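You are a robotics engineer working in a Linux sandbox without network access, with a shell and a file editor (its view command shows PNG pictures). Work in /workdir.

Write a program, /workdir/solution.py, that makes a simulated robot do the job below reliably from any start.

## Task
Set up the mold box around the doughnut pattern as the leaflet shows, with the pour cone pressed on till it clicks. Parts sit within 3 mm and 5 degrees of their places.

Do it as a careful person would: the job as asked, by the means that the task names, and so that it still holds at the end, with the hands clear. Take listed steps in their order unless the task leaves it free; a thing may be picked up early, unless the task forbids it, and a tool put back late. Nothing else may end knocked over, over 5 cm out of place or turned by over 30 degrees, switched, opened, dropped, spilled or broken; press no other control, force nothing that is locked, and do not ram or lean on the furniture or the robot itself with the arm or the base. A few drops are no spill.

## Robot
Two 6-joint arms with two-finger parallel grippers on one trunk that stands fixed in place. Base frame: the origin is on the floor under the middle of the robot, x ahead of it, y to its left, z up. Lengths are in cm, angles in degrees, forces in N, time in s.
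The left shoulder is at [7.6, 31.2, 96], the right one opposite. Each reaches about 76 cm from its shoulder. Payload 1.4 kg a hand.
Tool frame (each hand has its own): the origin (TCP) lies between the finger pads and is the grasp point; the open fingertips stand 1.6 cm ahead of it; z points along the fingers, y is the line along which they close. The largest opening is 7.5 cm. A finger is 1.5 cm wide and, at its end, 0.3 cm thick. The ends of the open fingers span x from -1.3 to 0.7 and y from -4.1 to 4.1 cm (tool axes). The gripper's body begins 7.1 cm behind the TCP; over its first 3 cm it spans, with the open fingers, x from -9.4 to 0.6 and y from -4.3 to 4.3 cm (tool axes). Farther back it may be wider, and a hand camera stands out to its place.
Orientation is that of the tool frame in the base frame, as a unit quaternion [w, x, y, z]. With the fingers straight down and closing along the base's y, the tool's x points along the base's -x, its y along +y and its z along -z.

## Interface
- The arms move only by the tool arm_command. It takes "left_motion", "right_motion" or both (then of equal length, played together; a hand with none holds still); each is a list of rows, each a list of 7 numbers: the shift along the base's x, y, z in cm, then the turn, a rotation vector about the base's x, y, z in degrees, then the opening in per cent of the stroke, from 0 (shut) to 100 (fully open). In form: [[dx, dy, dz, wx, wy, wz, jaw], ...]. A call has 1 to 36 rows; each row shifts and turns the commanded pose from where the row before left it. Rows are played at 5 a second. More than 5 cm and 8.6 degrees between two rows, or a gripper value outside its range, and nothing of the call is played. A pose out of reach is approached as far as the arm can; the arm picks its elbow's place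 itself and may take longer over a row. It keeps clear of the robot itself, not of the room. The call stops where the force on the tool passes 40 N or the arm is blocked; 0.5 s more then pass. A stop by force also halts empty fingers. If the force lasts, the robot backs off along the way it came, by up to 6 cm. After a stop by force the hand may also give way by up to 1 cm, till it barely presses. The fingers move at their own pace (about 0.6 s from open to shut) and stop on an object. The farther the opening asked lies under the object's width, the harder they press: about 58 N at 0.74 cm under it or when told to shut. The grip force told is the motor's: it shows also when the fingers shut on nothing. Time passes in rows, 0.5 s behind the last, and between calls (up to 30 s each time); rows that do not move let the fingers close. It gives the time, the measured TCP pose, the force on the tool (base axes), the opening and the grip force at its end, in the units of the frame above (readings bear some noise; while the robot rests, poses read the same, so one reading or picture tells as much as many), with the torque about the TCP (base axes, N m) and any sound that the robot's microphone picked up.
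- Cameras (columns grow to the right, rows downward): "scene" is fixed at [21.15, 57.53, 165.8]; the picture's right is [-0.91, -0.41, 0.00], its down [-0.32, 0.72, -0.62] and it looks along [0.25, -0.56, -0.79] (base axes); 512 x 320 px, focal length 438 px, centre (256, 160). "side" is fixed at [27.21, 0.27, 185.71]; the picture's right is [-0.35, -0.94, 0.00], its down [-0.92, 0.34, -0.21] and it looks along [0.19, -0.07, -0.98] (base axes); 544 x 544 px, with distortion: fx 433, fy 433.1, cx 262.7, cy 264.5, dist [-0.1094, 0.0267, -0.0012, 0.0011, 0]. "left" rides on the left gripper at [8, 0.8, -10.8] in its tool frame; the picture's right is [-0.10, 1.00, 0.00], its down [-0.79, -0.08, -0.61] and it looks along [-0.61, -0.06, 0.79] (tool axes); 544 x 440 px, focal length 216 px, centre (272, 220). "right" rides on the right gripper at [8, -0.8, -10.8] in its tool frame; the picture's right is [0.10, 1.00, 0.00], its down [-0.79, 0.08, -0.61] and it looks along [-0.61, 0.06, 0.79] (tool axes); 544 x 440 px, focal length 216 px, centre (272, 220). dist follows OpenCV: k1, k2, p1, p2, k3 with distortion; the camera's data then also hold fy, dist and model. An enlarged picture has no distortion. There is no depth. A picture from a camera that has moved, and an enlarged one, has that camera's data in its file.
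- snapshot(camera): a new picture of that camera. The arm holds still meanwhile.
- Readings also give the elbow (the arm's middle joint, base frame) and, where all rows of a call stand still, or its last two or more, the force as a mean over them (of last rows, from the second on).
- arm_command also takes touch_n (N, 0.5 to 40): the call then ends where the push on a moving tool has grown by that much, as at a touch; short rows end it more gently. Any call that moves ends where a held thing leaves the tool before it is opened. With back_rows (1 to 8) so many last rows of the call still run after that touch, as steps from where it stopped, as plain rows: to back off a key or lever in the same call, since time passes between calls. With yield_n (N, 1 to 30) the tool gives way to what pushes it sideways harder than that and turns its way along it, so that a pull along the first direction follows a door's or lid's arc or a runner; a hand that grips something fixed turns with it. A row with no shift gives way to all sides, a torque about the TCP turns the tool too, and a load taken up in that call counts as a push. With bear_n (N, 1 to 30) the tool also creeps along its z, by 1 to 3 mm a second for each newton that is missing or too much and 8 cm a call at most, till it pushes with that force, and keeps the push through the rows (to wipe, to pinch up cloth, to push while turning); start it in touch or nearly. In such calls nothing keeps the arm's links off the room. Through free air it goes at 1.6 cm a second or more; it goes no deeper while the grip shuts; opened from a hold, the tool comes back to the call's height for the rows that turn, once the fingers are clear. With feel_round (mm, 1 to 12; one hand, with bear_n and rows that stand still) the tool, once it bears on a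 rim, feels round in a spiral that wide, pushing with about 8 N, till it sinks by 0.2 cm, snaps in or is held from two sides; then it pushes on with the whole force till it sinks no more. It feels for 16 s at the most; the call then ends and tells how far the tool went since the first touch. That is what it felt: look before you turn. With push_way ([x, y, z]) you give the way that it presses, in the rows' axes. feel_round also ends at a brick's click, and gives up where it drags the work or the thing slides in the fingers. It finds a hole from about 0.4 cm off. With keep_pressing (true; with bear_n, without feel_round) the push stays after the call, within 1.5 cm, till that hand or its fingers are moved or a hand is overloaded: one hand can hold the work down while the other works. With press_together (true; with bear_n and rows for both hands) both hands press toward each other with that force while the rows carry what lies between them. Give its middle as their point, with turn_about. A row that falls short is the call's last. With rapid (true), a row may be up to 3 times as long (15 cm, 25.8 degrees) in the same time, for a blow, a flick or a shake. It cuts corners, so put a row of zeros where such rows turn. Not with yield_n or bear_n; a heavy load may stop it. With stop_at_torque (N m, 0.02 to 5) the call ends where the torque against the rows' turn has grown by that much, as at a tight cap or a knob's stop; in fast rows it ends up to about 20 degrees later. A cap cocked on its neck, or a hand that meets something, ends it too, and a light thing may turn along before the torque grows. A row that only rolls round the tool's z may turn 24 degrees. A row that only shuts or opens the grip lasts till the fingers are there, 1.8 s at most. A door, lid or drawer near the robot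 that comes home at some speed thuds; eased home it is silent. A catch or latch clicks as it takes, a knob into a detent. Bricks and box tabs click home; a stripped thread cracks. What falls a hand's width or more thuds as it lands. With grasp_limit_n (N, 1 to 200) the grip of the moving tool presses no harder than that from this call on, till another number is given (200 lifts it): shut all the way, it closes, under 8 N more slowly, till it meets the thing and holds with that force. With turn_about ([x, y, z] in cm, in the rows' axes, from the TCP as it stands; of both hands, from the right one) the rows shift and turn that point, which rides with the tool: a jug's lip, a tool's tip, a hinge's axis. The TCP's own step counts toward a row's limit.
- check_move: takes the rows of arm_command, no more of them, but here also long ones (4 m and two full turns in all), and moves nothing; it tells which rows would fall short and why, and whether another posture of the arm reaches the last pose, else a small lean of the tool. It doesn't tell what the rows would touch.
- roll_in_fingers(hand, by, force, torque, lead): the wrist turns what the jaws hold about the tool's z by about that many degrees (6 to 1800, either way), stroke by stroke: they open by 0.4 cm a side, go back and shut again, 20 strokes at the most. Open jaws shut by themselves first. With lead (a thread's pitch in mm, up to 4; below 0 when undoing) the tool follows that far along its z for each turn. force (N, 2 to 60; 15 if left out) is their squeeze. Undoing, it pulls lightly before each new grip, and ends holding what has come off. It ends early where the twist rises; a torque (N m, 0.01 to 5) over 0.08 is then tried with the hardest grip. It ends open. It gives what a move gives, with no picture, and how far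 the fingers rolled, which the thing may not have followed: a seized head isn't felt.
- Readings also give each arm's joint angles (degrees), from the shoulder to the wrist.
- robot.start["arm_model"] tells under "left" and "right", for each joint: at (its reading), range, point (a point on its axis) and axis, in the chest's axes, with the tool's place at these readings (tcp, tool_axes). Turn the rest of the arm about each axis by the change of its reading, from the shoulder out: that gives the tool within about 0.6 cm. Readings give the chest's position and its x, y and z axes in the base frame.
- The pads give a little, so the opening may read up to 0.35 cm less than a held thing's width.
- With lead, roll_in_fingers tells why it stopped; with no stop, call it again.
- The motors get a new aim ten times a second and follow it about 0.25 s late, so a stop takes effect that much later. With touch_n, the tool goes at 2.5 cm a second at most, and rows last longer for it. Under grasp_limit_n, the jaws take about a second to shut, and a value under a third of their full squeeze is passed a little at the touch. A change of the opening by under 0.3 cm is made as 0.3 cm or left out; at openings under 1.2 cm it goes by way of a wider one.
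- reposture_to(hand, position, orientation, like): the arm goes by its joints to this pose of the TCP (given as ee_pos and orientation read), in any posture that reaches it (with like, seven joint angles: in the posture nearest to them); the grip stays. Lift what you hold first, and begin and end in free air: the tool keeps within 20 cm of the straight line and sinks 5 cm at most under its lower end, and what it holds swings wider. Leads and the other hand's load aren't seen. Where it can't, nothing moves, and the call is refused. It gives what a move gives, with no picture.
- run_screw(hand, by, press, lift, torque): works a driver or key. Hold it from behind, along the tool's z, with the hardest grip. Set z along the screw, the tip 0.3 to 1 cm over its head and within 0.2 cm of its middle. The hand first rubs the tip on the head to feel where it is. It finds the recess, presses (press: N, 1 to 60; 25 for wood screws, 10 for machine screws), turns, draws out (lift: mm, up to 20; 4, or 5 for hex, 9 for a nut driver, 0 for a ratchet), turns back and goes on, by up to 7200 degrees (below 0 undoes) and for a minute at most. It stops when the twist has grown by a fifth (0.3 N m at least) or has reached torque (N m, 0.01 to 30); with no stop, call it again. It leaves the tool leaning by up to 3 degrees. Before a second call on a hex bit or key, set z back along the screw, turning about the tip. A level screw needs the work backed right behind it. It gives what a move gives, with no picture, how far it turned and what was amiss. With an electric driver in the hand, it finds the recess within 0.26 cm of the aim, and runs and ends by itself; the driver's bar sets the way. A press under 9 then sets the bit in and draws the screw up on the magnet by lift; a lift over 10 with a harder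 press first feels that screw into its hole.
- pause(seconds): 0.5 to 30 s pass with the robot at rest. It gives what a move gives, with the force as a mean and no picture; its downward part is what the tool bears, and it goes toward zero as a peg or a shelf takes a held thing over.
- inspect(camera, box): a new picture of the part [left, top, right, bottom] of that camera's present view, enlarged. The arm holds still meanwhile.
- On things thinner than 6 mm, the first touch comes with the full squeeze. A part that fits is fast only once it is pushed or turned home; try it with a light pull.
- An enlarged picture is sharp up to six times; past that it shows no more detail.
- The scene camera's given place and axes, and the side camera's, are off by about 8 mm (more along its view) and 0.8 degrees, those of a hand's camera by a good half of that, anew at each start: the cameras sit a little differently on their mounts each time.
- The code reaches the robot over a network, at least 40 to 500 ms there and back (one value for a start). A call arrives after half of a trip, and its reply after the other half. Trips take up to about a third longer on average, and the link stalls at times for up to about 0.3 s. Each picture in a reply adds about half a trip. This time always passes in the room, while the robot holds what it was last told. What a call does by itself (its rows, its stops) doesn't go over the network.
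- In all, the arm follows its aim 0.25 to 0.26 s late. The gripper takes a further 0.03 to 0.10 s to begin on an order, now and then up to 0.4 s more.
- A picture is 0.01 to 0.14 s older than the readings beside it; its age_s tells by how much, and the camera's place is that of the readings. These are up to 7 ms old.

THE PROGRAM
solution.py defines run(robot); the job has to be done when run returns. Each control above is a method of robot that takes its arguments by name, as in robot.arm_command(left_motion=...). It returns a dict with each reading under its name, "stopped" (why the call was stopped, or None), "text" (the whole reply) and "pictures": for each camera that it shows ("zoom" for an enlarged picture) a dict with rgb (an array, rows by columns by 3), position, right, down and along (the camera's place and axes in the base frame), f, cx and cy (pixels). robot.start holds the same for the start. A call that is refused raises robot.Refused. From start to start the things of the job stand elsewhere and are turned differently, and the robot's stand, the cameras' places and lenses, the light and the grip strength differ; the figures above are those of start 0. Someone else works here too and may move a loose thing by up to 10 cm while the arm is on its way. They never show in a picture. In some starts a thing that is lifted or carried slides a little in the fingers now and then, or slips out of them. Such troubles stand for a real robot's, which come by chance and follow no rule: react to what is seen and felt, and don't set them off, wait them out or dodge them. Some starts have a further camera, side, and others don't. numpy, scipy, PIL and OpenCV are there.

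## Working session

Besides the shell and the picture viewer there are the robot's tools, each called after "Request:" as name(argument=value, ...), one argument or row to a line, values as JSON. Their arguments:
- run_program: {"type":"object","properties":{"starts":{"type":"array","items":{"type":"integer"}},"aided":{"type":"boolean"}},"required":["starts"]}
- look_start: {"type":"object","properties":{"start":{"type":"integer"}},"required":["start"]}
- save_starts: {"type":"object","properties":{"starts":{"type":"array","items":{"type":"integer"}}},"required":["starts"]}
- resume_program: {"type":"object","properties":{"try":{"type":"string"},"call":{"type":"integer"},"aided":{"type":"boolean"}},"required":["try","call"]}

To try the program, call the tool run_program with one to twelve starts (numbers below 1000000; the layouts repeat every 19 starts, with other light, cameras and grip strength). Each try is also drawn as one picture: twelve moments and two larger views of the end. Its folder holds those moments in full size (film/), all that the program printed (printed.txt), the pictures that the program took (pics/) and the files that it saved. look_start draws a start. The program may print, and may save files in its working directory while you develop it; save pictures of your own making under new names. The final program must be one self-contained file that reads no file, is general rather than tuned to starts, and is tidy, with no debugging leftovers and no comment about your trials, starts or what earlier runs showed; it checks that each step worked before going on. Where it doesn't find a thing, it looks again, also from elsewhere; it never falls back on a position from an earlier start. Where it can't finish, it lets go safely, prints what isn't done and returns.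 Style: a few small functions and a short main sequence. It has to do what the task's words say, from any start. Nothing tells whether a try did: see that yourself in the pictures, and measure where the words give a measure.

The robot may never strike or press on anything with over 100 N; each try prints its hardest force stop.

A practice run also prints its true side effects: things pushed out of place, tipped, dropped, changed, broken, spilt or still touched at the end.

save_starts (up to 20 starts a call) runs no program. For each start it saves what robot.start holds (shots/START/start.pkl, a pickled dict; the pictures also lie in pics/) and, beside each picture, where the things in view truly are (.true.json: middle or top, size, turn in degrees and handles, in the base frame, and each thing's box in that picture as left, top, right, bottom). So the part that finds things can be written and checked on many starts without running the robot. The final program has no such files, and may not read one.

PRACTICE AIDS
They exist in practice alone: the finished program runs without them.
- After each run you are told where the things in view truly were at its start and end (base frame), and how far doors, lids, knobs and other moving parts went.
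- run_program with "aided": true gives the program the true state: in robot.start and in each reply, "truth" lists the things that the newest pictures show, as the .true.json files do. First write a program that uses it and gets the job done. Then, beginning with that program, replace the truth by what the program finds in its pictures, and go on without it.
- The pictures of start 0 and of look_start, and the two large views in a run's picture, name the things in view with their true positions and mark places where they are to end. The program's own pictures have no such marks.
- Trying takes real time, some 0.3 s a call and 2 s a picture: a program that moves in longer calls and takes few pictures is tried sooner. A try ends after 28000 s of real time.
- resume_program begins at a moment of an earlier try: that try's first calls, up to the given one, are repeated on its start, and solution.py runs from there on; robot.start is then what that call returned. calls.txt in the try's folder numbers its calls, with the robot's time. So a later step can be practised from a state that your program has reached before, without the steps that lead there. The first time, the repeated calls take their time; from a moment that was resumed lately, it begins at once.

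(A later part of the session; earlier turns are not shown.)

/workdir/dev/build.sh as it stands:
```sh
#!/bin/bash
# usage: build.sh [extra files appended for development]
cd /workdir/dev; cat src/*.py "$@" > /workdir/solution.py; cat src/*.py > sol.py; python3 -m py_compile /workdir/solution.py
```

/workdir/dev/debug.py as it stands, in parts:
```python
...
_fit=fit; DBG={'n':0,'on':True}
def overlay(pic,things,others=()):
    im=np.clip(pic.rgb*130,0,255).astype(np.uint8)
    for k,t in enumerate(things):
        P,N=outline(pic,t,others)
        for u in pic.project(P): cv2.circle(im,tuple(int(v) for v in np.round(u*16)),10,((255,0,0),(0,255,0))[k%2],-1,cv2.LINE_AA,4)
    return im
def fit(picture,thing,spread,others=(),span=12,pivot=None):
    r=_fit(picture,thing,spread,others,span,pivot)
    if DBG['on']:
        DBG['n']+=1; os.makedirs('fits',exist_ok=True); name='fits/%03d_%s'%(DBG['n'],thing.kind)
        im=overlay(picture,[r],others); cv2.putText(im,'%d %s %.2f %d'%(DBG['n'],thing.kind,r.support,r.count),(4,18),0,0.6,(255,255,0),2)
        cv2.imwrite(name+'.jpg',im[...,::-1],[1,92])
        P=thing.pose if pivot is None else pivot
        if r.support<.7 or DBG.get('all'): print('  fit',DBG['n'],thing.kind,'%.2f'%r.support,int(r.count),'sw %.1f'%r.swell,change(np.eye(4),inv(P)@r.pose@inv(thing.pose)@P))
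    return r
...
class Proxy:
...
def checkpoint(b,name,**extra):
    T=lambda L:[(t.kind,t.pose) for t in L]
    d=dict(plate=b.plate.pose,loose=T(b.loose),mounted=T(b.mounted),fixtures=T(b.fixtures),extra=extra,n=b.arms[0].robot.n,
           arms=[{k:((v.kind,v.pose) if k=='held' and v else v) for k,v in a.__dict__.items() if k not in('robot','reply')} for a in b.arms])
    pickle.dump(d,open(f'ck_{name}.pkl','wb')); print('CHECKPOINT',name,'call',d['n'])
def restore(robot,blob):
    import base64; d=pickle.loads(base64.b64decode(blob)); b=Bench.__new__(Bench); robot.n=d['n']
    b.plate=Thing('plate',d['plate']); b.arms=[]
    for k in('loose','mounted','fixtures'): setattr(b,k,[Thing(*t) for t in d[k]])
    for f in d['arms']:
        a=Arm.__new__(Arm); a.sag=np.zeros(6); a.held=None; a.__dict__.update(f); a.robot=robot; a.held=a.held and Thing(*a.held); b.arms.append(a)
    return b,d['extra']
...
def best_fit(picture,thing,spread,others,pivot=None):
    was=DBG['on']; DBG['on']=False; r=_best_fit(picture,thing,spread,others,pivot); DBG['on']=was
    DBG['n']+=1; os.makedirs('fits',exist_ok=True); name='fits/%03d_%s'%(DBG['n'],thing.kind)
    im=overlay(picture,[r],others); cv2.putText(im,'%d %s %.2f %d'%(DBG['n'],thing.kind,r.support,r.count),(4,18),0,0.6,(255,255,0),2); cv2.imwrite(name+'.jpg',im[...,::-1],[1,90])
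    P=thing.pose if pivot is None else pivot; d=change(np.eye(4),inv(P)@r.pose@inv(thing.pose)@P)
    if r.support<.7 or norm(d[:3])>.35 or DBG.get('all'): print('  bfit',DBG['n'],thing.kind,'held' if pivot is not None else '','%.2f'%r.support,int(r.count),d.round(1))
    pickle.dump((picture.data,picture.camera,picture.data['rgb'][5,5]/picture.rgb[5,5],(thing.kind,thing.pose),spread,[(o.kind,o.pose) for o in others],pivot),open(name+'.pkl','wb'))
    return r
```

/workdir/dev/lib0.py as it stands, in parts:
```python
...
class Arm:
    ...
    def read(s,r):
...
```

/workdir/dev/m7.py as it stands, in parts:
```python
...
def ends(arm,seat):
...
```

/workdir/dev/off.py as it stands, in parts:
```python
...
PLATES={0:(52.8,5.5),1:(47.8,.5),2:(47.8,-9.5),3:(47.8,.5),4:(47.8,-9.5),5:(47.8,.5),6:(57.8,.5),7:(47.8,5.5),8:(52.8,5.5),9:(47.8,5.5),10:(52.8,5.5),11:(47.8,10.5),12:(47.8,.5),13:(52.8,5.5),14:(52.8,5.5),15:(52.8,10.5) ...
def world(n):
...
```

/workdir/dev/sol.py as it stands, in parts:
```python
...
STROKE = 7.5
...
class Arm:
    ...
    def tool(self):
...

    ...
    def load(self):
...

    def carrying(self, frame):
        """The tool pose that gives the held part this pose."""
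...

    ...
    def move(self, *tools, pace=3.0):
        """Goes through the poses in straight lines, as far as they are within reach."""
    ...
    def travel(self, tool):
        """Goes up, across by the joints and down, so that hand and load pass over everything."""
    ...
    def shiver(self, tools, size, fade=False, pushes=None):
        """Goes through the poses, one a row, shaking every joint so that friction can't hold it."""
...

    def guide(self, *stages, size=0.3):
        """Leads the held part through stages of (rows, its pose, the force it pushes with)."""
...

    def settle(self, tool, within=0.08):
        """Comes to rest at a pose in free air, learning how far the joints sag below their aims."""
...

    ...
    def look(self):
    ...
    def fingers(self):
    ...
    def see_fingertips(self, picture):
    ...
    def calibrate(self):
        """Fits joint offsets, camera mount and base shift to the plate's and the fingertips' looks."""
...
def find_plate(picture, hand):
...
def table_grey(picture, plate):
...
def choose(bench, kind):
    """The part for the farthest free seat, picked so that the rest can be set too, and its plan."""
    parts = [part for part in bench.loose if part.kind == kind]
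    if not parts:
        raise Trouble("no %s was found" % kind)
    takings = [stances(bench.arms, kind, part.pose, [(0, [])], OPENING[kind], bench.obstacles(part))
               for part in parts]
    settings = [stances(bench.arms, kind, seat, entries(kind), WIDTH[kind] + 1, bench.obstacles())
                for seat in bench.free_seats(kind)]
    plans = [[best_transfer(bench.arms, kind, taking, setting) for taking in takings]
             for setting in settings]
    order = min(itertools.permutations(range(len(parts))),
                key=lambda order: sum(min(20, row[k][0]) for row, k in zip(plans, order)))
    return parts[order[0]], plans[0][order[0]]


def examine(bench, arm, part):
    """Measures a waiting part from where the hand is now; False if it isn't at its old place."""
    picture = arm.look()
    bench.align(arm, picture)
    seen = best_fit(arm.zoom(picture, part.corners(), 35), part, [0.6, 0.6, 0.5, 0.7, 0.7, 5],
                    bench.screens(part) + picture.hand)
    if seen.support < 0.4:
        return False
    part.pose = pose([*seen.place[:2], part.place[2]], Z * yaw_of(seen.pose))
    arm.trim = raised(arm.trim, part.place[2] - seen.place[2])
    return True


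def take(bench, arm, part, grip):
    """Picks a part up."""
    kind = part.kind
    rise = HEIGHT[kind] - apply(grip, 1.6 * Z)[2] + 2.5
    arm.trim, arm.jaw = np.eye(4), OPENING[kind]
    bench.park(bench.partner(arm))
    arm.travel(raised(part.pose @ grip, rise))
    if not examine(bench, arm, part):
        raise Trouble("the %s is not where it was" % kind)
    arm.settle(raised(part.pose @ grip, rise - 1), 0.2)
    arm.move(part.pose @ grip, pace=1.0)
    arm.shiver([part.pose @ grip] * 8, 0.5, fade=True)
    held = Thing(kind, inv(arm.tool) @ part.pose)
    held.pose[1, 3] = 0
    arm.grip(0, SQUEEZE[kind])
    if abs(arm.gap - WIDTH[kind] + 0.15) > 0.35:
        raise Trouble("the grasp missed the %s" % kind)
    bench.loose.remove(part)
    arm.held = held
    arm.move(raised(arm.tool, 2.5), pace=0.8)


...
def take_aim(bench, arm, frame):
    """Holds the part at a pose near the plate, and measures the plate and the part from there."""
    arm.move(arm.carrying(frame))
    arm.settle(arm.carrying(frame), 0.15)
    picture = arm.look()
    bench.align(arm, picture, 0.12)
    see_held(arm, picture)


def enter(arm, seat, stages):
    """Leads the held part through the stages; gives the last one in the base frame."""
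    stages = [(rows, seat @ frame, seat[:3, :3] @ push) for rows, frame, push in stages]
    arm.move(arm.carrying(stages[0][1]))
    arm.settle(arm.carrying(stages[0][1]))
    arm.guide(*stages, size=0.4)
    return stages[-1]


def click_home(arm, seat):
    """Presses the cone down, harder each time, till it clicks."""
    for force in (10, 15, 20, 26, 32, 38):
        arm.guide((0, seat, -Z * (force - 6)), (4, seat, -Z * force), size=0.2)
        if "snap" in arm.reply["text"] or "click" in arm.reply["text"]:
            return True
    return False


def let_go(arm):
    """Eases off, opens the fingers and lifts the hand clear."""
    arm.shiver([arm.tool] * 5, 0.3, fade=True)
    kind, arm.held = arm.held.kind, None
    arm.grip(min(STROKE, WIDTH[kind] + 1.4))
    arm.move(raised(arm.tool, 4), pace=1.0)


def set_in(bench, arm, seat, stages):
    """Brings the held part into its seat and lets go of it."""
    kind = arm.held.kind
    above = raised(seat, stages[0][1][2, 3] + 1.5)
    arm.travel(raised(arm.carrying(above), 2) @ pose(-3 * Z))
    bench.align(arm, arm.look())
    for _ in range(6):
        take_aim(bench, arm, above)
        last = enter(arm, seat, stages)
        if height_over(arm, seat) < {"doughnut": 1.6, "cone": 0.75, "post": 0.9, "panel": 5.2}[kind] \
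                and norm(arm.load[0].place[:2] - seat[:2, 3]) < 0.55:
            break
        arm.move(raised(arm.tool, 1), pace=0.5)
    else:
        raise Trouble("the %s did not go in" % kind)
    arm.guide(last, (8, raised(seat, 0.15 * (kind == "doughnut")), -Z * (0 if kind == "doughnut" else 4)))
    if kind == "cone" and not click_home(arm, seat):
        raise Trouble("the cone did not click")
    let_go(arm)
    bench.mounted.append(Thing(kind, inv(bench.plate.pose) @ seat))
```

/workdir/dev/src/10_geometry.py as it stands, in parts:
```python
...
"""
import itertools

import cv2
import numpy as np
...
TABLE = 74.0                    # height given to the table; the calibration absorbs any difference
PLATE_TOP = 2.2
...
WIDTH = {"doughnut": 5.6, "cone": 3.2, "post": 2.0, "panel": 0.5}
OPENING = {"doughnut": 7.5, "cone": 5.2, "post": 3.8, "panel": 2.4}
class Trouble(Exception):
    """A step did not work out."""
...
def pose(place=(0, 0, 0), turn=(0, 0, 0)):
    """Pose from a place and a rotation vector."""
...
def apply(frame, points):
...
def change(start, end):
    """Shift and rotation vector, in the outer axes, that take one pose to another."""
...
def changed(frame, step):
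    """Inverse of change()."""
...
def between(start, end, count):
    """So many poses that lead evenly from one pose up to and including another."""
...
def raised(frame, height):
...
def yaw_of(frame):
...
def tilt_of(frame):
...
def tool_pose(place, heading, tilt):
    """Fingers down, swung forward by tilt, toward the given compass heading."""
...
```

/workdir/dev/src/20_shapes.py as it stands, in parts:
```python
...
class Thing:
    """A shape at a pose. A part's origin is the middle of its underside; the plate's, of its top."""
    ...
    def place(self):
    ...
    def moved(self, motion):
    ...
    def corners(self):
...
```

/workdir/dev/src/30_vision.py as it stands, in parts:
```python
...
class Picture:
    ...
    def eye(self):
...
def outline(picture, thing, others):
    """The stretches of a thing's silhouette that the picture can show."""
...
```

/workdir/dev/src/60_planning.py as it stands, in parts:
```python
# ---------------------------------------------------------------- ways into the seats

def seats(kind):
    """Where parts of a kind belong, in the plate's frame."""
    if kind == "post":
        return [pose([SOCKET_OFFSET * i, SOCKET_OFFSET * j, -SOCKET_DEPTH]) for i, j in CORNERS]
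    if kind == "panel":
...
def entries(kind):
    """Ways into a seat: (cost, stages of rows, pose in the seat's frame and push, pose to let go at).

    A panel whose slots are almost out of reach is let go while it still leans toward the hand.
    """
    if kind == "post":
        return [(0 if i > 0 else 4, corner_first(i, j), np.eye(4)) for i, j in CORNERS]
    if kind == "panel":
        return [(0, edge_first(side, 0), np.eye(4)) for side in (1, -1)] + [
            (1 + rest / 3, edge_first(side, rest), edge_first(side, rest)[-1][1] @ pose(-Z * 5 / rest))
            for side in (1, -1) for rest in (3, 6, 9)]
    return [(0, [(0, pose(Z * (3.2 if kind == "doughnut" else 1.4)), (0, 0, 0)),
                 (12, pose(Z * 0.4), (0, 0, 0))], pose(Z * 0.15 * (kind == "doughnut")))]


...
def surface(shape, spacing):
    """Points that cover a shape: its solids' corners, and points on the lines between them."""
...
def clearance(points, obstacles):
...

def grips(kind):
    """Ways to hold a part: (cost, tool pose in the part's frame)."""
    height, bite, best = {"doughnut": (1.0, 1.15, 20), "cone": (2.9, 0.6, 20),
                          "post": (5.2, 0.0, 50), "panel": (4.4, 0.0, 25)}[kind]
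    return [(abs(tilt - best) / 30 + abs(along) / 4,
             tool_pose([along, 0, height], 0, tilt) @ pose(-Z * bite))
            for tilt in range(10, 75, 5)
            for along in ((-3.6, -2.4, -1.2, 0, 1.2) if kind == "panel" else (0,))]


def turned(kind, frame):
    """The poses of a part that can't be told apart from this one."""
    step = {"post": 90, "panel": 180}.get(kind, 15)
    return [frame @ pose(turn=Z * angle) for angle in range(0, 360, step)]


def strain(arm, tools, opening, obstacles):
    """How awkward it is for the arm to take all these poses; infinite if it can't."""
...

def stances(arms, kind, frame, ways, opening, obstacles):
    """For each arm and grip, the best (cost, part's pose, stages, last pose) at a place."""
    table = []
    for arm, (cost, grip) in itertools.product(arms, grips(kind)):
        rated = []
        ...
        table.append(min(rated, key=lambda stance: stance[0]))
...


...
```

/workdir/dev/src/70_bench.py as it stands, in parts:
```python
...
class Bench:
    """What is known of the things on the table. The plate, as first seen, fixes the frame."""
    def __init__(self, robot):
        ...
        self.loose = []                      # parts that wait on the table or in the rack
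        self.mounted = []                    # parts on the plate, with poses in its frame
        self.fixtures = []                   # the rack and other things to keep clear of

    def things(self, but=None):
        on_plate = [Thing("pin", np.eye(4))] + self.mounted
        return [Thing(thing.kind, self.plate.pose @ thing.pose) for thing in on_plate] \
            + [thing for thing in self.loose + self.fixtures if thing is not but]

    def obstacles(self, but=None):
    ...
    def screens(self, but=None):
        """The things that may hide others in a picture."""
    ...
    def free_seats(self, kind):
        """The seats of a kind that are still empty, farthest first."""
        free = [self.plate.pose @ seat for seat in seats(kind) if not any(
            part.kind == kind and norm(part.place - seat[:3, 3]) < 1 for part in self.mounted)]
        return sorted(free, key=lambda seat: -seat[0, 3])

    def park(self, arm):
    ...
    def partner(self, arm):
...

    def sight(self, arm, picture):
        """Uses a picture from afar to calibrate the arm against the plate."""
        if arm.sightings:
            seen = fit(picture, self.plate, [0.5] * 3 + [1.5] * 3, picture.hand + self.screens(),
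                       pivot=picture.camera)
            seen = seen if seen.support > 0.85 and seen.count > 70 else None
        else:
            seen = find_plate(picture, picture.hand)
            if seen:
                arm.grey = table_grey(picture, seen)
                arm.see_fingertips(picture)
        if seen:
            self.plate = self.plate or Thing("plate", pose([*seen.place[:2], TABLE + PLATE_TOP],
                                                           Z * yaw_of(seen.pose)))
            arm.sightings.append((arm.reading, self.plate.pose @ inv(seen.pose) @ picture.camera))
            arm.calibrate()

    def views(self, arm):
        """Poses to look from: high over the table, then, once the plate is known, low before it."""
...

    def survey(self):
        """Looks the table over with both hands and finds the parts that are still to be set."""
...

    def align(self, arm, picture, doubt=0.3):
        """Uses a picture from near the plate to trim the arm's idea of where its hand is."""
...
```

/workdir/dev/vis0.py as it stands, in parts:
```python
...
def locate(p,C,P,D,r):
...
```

```bash
cd /workdir/dev; python3 - <<'EOF'
s=open('src/10_geometry.py').read()
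s=s.replace("import itertools\n","import itertools\nfrom collections import namedtuple\n")
open('src/10_geometry.py','w').write(s)

s=open('src/60_planning.py').read()
s=s.replace("for side in (1, -1) for rest in (3, 6, 9)]","for side in (1, -1) for rest in (4, 8, 12)]")
s=s.replace('''# ---------------------------------------------------------------- ways into the seats
''','''# ---------------------------------------------------------------- ways into the seats

Plan = namedtuple("Plan", "cost arm grip start goal stages last")
STRAIGHT = [(0, [], np.eye(4))]                  # the way to a place in the open

''')
a=s.index('def grips'); b=s.index('def turned')
s=s[:a]+'''def grips(kind, rough=False):
    """Ways to hold a part: (cost, tool pose in the part's frame). Rough ones only serve to shift it."""
    height, bite, best = {"doughnut": (1.0, 1.15, 20), "cone": (2.9, 0.6, 20),
                          "post": (5.2, 0.0, 50), "panel": (4.4, 0.0, 25)}[kind]
    return [(abs(tilt - best) / 30 + abs(along) / 4 + abs(skew) / 10,
             tool_pose([along, 0, height], skew, tilt) @ pose(-Z * bite))
            for tilt in range(10, 75, 5)
            for along in ((-3.6, -2.4, -1.2, 0, 1.2) if kind == "panel" else (0,))
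            for skew in ((-30, -15, 0, 15, 30, 45) if kind == "post" and rough else (0,))]


'''+s[b:]
a=s.index('def stances')
s=s[:a]+'''def stances(holds, kind, frame, ways, opening, obstacles):
    """For each hold (arm, cost, grip), the best (cost, part's pose, stages, last pose) at a place."""
    table = []
    for arm, cost, grip in holds:
        rated = []
        for seat, (extra, stages, last) in itertools.product(turned(kind, frame), ways):
            tools = [seat @ each @ grip for each in [last] + [stage[1] for stage in stages[1::-1]]]
            rated.append((cost / 2 + extra + strain(arm, tools, opening, obstacles), seat, stages, last))
        table.append(min(rated, key=lambda stance: stance[0]))
    return table


def best_transfer(holds, takings, settings):
    """The cheapest plan from the tables of stances at its two ends."""
    return min((Plan(taking[0] + setting[0], arm, grip, taking[1], *setting[1:])
                for (arm, _, grip), taking, setting in zip(holds, takings, settings)),
               key=lambda plan: plan.cost)


'''
open('src/60_planning.py','w').write(s)

s=open('src/70_bench.py').read()
s=s.replace('''        self.fixtures = []                   # the rack and other things to keep clear of
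''','''        self.fixtures = []                   # the rack and other things to keep clear of
        self.vacated = []                    # places on the table that parts were taken from
''')
s=s.replace('''    def things(self, but=None):
        on_plate = [Thing("pin", np.eye(4))] + self.mounted
        return [Thing(thing.kind, self.plate.pose @ thing.pose) for thing in on_plate] \\
            + [thing for thing in self.loose + self.fixtures if thing is not but]
''','''    def things(self, but=None):
        everything = [Thing("pin", self.plate.pose)] + self.mounted + self.loose + self.fixtures
        return [thing for thing in everything if thing is not but]
''')
s=s.replace("# parts on the plate, with poses in its frame","# parts in their seats")
s=s.replace('''        free = [self.plate.pose @ seat for seat in seats(kind) if not any(
            part.kind == kind and norm(part.place - seat[:3, 3]) < 1 for part in self.mounted)]
        return sorted(free, key=lambda seat: -seat[0, 3])
''','''        free = [seat for seat in self.plate.pose @ seats(kind) if not any(
            part.kind == kind and norm(part.place - seat[:3, 3]) < 1 for part in self.mounted)]
        return sorted(free, key=lambda seat: -seat[0, 3])
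''')
a=s.index('    def align(')
s=s[:a]+'''    def locate(self, picture, spread, span, pivot):
        """How the camera's believed pose must move for the plate and its parts to fit the picture."""
        riders = [part for part in self.mounted if part.kind != "doughnut"]
        hiding = [thing for thing in self.screens() if thing not in riders] + picture.hand \\
            + [part for arm in self.arms for part in arm.load]
        seen = fit(picture, self.plate, spread, hiding, span, pivot, riders)
        if seen.support > (0.7 if riders else 0.8) and seen.count > 50:
            return self.plate.pose @ inv(seen.pose)
        return None

    def align(self, arm, picture, doubt=0.3):
        """Uses a picture from near the plate to trim the arm's idea of where its hand is."""
        span = max(8, 4 * doubt * picture.focal / norm(picture.eye - self.plate.place))
        shift = self.locate(picture, [doubt] * 3 + [2.5 * doubt] * 3, span, arm.tool)
        if shift is not None:
            arm.trim, picture.camera = shift @ arm.trim, shift @ picture.camera
            picture.hand = arm.fingers()
        return shift is not None


'''
a=s.index('    def sight('); b=s.index('    def views(')
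s=s[:a]+'''    def sight(self, arm, picture):
        """Uses a picture from afar to calibrate the arm against the plate."""
        shift = None
        if arm.sightings:
            shift = self.locate(picture, [0.5] * 3 + [1.5] * 3, 12, picture.camera)
        elif seen := find_plate(picture, picture.hand):
            arm.grey = table_grey(picture, seen)
            arm.see_fingertips(picture)
            self.plate = self.plate or Thing("plate", pose([*seen.place[:2], TABLE + PLATE_TOP],
                                                           Z * yaw_of(seen.pose)))
            shift = self.plate.pose @ inv(seen.pose)
        if shift is not None:
            arm.sightings.append((arm.reading, shift @ picture.camera))
            arm.calibrate()

'''+s[b:]
open('src/70_bench.py','w').write(s)
EOF
cat > src/80_handling.py <<'EOF'
# ---------------------------------------------------------------- choosing and taking parts

SQUEEZE = {"doughnut": 5, "cone": 200, "post": 200, "panel": 200}
STARTED = {"doughnut": (0.55, 0.55, 1.6), "cone": (0.5, 0.5, 0.75),      # offsets from the seat of a
           "post": (0.5, 0.5, 0.9), "panel": (0.8, 0.5, 5.2)}            # part that has found its way in


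def all_holds(bench, kind, rough=False):
    return [(arm, *grip) for arm in bench.arms for grip in grips(kind, rough)]


def choose(bench, kind):
    """The part for the farthest free seat, picked so that the rest can be set too, and its plan."""
    parts, holds = [part for part in bench.loose if part.kind == kind], all_holds(bench, kind)
    if not parts:
        raise Trouble("no %s was found" % kind)
    takings = [stances(holds, kind, part.pose, STRAIGHT, OPENING[kind], bench.obstacles(part))
               for part in parts]
    settings = [stances(holds, kind, seat, entries(kind), WIDTH[kind] + 1, bench.obstacles())
                for seat in bench.free_seats(kind)]
    plans = [[best_transfer(holds, taking, setting) for taking in takings] for setting in settings]
    first = min(itertools.permutations(range(len(parts))),
                key=lambda order: sum(min(20, row[k].cost) for row, k in zip(plans, order)))[0]
    if plans[0][first].cost < np.inf:
        return parts[first], plans[0][first]
    return parts[first], relay(bench, parts[first], holds, settings[0])


def relay(bench, part, holds, settings):
    """A plan to shift a part to a free place on the table, from which it can go to its seat."""
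    kind, obstacles = part.kind, bench.obstacles(part)
    rough = all_holds(bench, kind, rough=True)
    takings = stances(rough, kind, part.pose, STRAIGHT, OPENING[kind], obstacles)
    rough, takings = ([each for each, taking in zip(table, takings) if taking[0] < np.inf]
                      for table in (rough, takings))
    options = []
    for (x, y), yaw in itertools.product(bench.vacated if rough else [], (-20, 20)):
        spot = pose([x, y, TABLE], Z * yaw)
        if clearance(apply(spot, surface(part.shape, 0.5)) + 2 * Z, obstacles) > 1.5:
            there = stances(rough, kind, spot, STRAIGHT, OPENING[kind], obstacles)
            onward = stances(holds, kind, spot, STRAIGHT, OPENING[kind], obstacles)
            plan = best_transfer(rough, takings, there)
            options.append(plan._replace(cost=plan.cost + best_transfer(holds, onward, settings).cost))
    if not any(plan.cost < np.inf for plan in options):
        raise Trouble("the %s is out of reach" % kind)
    return min(options, key=lambda plan: plan.cost)


def examine(bench, arm, part):
    """Measures a waiting part from where the hand is now; False if it isn't at its old place."""
    picture = arm.look()
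    bench.align(arm, picture)
    seen = best_fit(arm.zoom(picture, part.corners(), 35), part, [0.6, 0.6, 0.5, 0.7, 0.7, 8],
                    bench.screens(part) + picture.hand, pose(part.corners().mean(0)))
    if seen.support < 0.55:
        return False
    step = change(part.pose, seen.pose)
    part.pose = changed(part.pose, step * [1, 1, 0, 0, 0, part.kind in ("post", "panel")])
    arm.trim = raised(arm.trim, -step[2])
    return True


def take(bench, arm, part, grip):
    """Picks a part up."""
    kind = part.kind
    rise = part.corners()[:, 2].max() - apply(part.pose @ grip, 1.6 * Z)[2] + 2.5
    arm.trim, arm.jaw = np.eye(4), OPENING[kind]
    bench.park(bench.partner(arm))
    arm.travel(raised(part.pose @ grip, rise))
    if not examine(bench, arm, part):
        raise Trouble("the %s is not where it was" % kind)
    arm.settle(raised(part.pose @ grip, rise - 1), 0.2)
    arm.move(part.pose @ grip, pace=1.0)
    arm.shiver([part.pose @ grip] * 8, 0.5, fade=True)
    held = Thing(kind, inv(arm.tool) @ part.pose)
    held.pose[1, 3] = inv(grip)[1, 3]
    arm.grip(0, SQUEEZE[kind])
    if not WIDTH[kind] * 0.7 < arm.gap < np.ptp(held.corners()[:, 1]) + 0.3:
        raise Trouble("the grasp missed the %s" % kind)
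    bench.loose.remove(part)
    if kind != "panel" and part.place[2] < TABLE + 0.5:
        bench.vacated.append(part.place[:2])
    arm.held = held
    arm.move(raised(arm.tool, 2.5), pace=0.8)


def see_held(arm, picture):
    """Measures how the part lies in the fingers, where it may have slid or swung."""
    guess, fits = arm.load[0], []
    zoom = arm.zoom(picture, guess.corners(), 35)
    for swing in (0, 10, -10, 22, -22):
        swung = guess.moved(arm.tool @ pose(turn=Y * swing) @ inv(arm.tool))
        fits.append(best_fit(zoom, swung, [0.5, 0.06, 0.5, 0.6, 5, 0.6], picture.hand, arm.tool))
        if fits[-1].support > 0.78:
            break
    seen = max(fits, key=lambda found: found.support - 0.05 * (found is not fits[0]))
    if seen.support > 0.5:
        arm.held.pose = inv(arm.tool) @ seen.pose


# ---------------------------------------------------------------- setting parts

def offset_from(arm, frame):
    return apply(inv(frame), arm.load[0].place)


def take_aim(bench, arm, frame):
    """Holds the part at a pose near the plate, and measures the plate and the part from there."""
    arm.move(arm.carrying(frame))
    arm.settle(arm.carrying(frame), 0.15)
    picture = arm.look()
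    bench.align(arm, picture, 0.12) or bench.align(arm, picture, 0.4)
    see_held(arm, picture)


def enter(arm, seat, stages):
    """Leads the held part through the stages; gives the last one in the base frame."""
    stages = [(rows, seat @ frame, seat[:3, :3] @ push) for rows, frame, push in stages]
    arm.move(arm.carrying(stages[0][1]))
    arm.settle(arm.carrying(stages[0][1]))
    arm.guide(*stages, size=0.4)
    return stages[-1]


def lower(arm, stage, goal, force):
    """Lowers the held part from a stage toward a pose, step by step, as long as it follows."""
    for frame in between(stage[1], goal, int(norm(change(stage[1], goal)[:3]) / 1.3) + 1):
        arm.guide(stage, stage := (7, frame, -Z * force))
        if offset_from(arm, frame)[2] > 0.7:
            break


def click_home(arm, seat):
    """Presses the cone down, harder each time, till it clicks."""
    for force in (10, 15, 20, 26, 32, 38):
        arm.guide((0, seat, -Z * (force - 6)), (4, seat, -Z * force), size=0.2)
        if "snap" in arm.reply["text"] or "click" in arm.reply["text"]:
            return True
    return False


def let_go(arm):
    """Eases off, opens the fingers and lifts the hand clear."""
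    arm.shiver([arm.tool] * 5, 0.3, fade=True)
    arm.held = None
    arm.grip(min(STROKE, arm.gap + 1.5))
    arm.move(raised(arm.tool, 4), pace=1.0)


def put_down(bench, arm, spot):
    """Stands the held part on the table."""
    arm.travel(arm.carrying(raised(spot, 2.5)))
    take_aim(bench, arm, raised(spot, 1.5))
    lower(arm, (0, raised(spot, 1.5), 0 * Z), spot, 2)
    bench.loose.append(Thing(arm.held.kind, spot))
    let_go(arm)


def set_in(bench, arm, seat, stages, last):
    """Brings the held part into its seat and lets go of it."""
    kind = arm.held.kind
    above = raised(seat @ stages[0][1], 1.3)
    arm.travel(raised(arm.carrying(above), 2) @ pose(-3 * Z))
    bench.align(arm, arm.look())
    for _ in range(6):
        take_aim(bench, arm, above)
        stage = enter(arm, seat, stages)
        if (np.abs(offset_from(arm, seat)) < STARTED[kind]).all():
            break
        arm.move(raised(arm.tool, 1.2), pace=0.5)
    else:
        raise Trouble("the %s did not go in" % kind)
    lower(arm, stage, seat @ last, {"doughnut": 0, "panel": 1.5}.get(kind, 4))
    if kind == "cone" and not click_home(arm, seat):
        raise Trouble("the cone did not click")
    let_go(arm)
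    bench.mounted.append(Thing(kind, seat))


def advance(bench, kind):
    """Moves one part of a kind to its seat, or at least to where it can be taken better."""
    part, plan = choose(bench, kind)
    part.pose = plan.start
    take(bench, plan.arm, part, plan.grip)
    if plan.stages:
        set_in(bench, plan.arm, plan.goal, plan.stages, plan.last)
    else:
        put_down(bench, plan.arm, plan.goal)
EOF
cat > m2.py <<'EOF'
def showplan(p):
    if p.cost>99: return 'NONE'
    return f"{p.arm.side[0]}{p.cost:.1f} t{180-tilt_of(p.grip):.0f} a{p.grip[0,3]:.0f} h{yaw_of(p.start@p.grip@pose(turn=Y*180)):.0f}>{yaw_of(p.goal@p.grip@pose(turn=Y*180)):.0f} {p.start[:2,3].round(0)}>{p.goal[:2,3].round(0)}"+(' L%.0f'%tilt_of(p.last) if tilt_of(p.last)>1 else '')+('' if p.stages else ' RELAY')
_choose=choose
def choose(b,kind):
    r=_choose(b,kind); print('#%d'%b.arms[0].robot.n,kind,showplan(r[1])); return r
_enter=enter
def enter(arm,seat,stages):
    r=_enter(arm,seat,stages); o=offset_from(arm,seat); k=arm.held.kind
    if DBG.get('enter') or not (abs(o)<STARTED[k]).all(): print('  entered',o,(abs(o)<STARTED[k]).all())
    return r
_let_go=let_go
def let_go(arm):
    if DBG.get('enter'): print('  letgo z %.2f'%arm.load[0].place[2],arm.force.round(0))
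    _let_go(arm)
EOF
python3 - <<'EOF'
s=open('/workdir/dev/debug.py').read()
s=s.replace("def fit(picture,thing,spread,others=(),span=12,pivot=None):\n    r=_fit(picture,thing,spread,others,span,pivot)","def fit(picture,thing,spread,others=(),span=12,pivot=None,riders=()):\n    r=_fit(picture,thing,spread,others,span,pivot,riders)")
s=s.replace("        im=overlay(picture,[r],others); cv2.putText(im,'%d %s %.2f %d'%(DBG['n'],thing.kind,r.support,r.count),(4,18),0,0.6,(255,255,0),2)\n","        G=[r]+[t.moved(r.pose@inv(thing.pose)) for t in riders]; im=overlay(picture,G,list(others)+G); cv2.putText(im,'%d %s %.2f %d'%(DBG['n'],thing.kind,r.support,r.count),(4,18),0,0.6,(255,255,0),2)\n")
s=s.replace("P,N=outline(pic,t,others)","P,N=outline(pic,t,[o for o in others if o is not t])")
s=s.replace("if r.support<.7 or DBG.get('all'): print('  fit'","if DBG.get('all'): print('  fit'")
s=s.replace("fixtures=T(b.fixtures),","fixtures=T(b.fixtures),vacated=b.vacated,")
s=s.replace("    for f in d['arms']:","    b.vacated=d.get('vacated',[])\n    if 'vacated' not in d: b.mounted=[t.moved(b.plate.pose) for t in b.mounted]\n    for f in d['arms']:")
s=s.replace("print('CHECKPOINT',name,'call',d['n'])","None")
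s=s.replace("if r.support<.7 or norm(d[:3])>.35","if r.support<.65 or norm(d[:3])>.7")
open('/workdir/dev/debug.py','w').write(s)
EOF
cat > m1.py <<'EOF'
def work(b):
    for kind in ('doughnut','cone','post','panel'):
        while b.free_seats(kind):
            checkpoint(b,'%d'%b.arms[0].robot.n)
            try: advance(b,kind)
            except Trouble as e:
                print('TROUBLE #%d'%b.arms[0].robot.n,e,[round(a.tool[2,3]-TABLE,1) for a in b.arms]); checkpoint(b,'t%d'%b.arms[0].robot.n)
                if 'not where' not in str(e) or DBG.get('again',0)>2: return
                DBG['again']=DBG.get('again',0)+1; b.survey()
    for a in b.arms: b.park(a)
def run(robot):
    robot=Proxy(robot)
    if 'BLOB' in globals(): b,x=restore(robot,BLOB)
    else: b=Bench(robot); b.survey()
    work(b)
EOF
cat > t17.py <<'EOF'
from off import *
import sys
from multiprocessing import Pool
exec(open('m2.py').read().split('_choose')[0])
def bench(n):
    plate,L,rack,arms=world(n); b=Bench.__new__(Bench); b.plate=Thing('plate',plate); b.arms=arms; b.loose=L; b.mounted=[]; b.fixtures=[rack]; b.vacated=[]; return b
def go(n):
    t0=time.time(); b=bench(n); txt=f'{n} {PLATES[n]}'
    for k in ('doughnut','cone','post','panel'):
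        while b.free_seats(k):
            try: part,p=choose(b,k)
            except Trouble as e: txt+='\n    '+str(e); b.mounted.append(Thing(k,b.free_seats(k)[0])); b.loose.remove([x for x in b.loose if x.kind==k][0]); continue
            b.loose.remove(part); (b.mounted if p.stages else b.loose).append(Thing(k,p.goal))
            if k!='panel': b.vacated.append(part.place[:2])
            if p.cost>4 or not p.stages: txt+='\n    '+k+' '+showplan(p)
    return txt+f' {time.time()-t0:.0f}s'
if __name__=='__main__':
    for t in Pool(2).map(go,[int(a) for a in sys.argv[1:]] or range(19)): print(t)
EOF
./build.sh; export OMP_NUM_THREADS=1; python3 t17.py 0 6 15 18 2
```

```text
0 (52.8, 5.5)
    post l3.9 t50 a0 h-32>-35 [66.  3.]>[50. 17.] RELAY
    panel l4.1 t50 a1 h-23>-90 [55. 24.]>[59.  5.] 16s
6 (57.8, 0.5)
    post l3.1 t60 a0 h-39>-35 [71.  4.]>[ 45. -12.] RELAY
    panel r9.0 t60 a-4 h33>90 [50. 18.]>[64.  0.] L12 15s
15 (52.8, 10.5)
    post l4.7 t60 a0 h-63>-50 [68. 10.]>[ 48. -11.] RELAY 15s
18 (57.8, -9.5)
    post r5.5 t50 a0 h40>-10 [64.  4.]>[ 52. -24.] RELAY
    panel r8.5 t60 a0 h6>90 [54. 13.]>[ 64. -10.] L12 15s
2 (47.8, -9.5)
    panel l4.4 t55 a0 h-30>-90 [52.  8.]>[ 54. -10.] L4 15s
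```

```bash
cd /workdir/dev; ./build.sh debug.py m2.py m1.py
```

```text
(no output)
```

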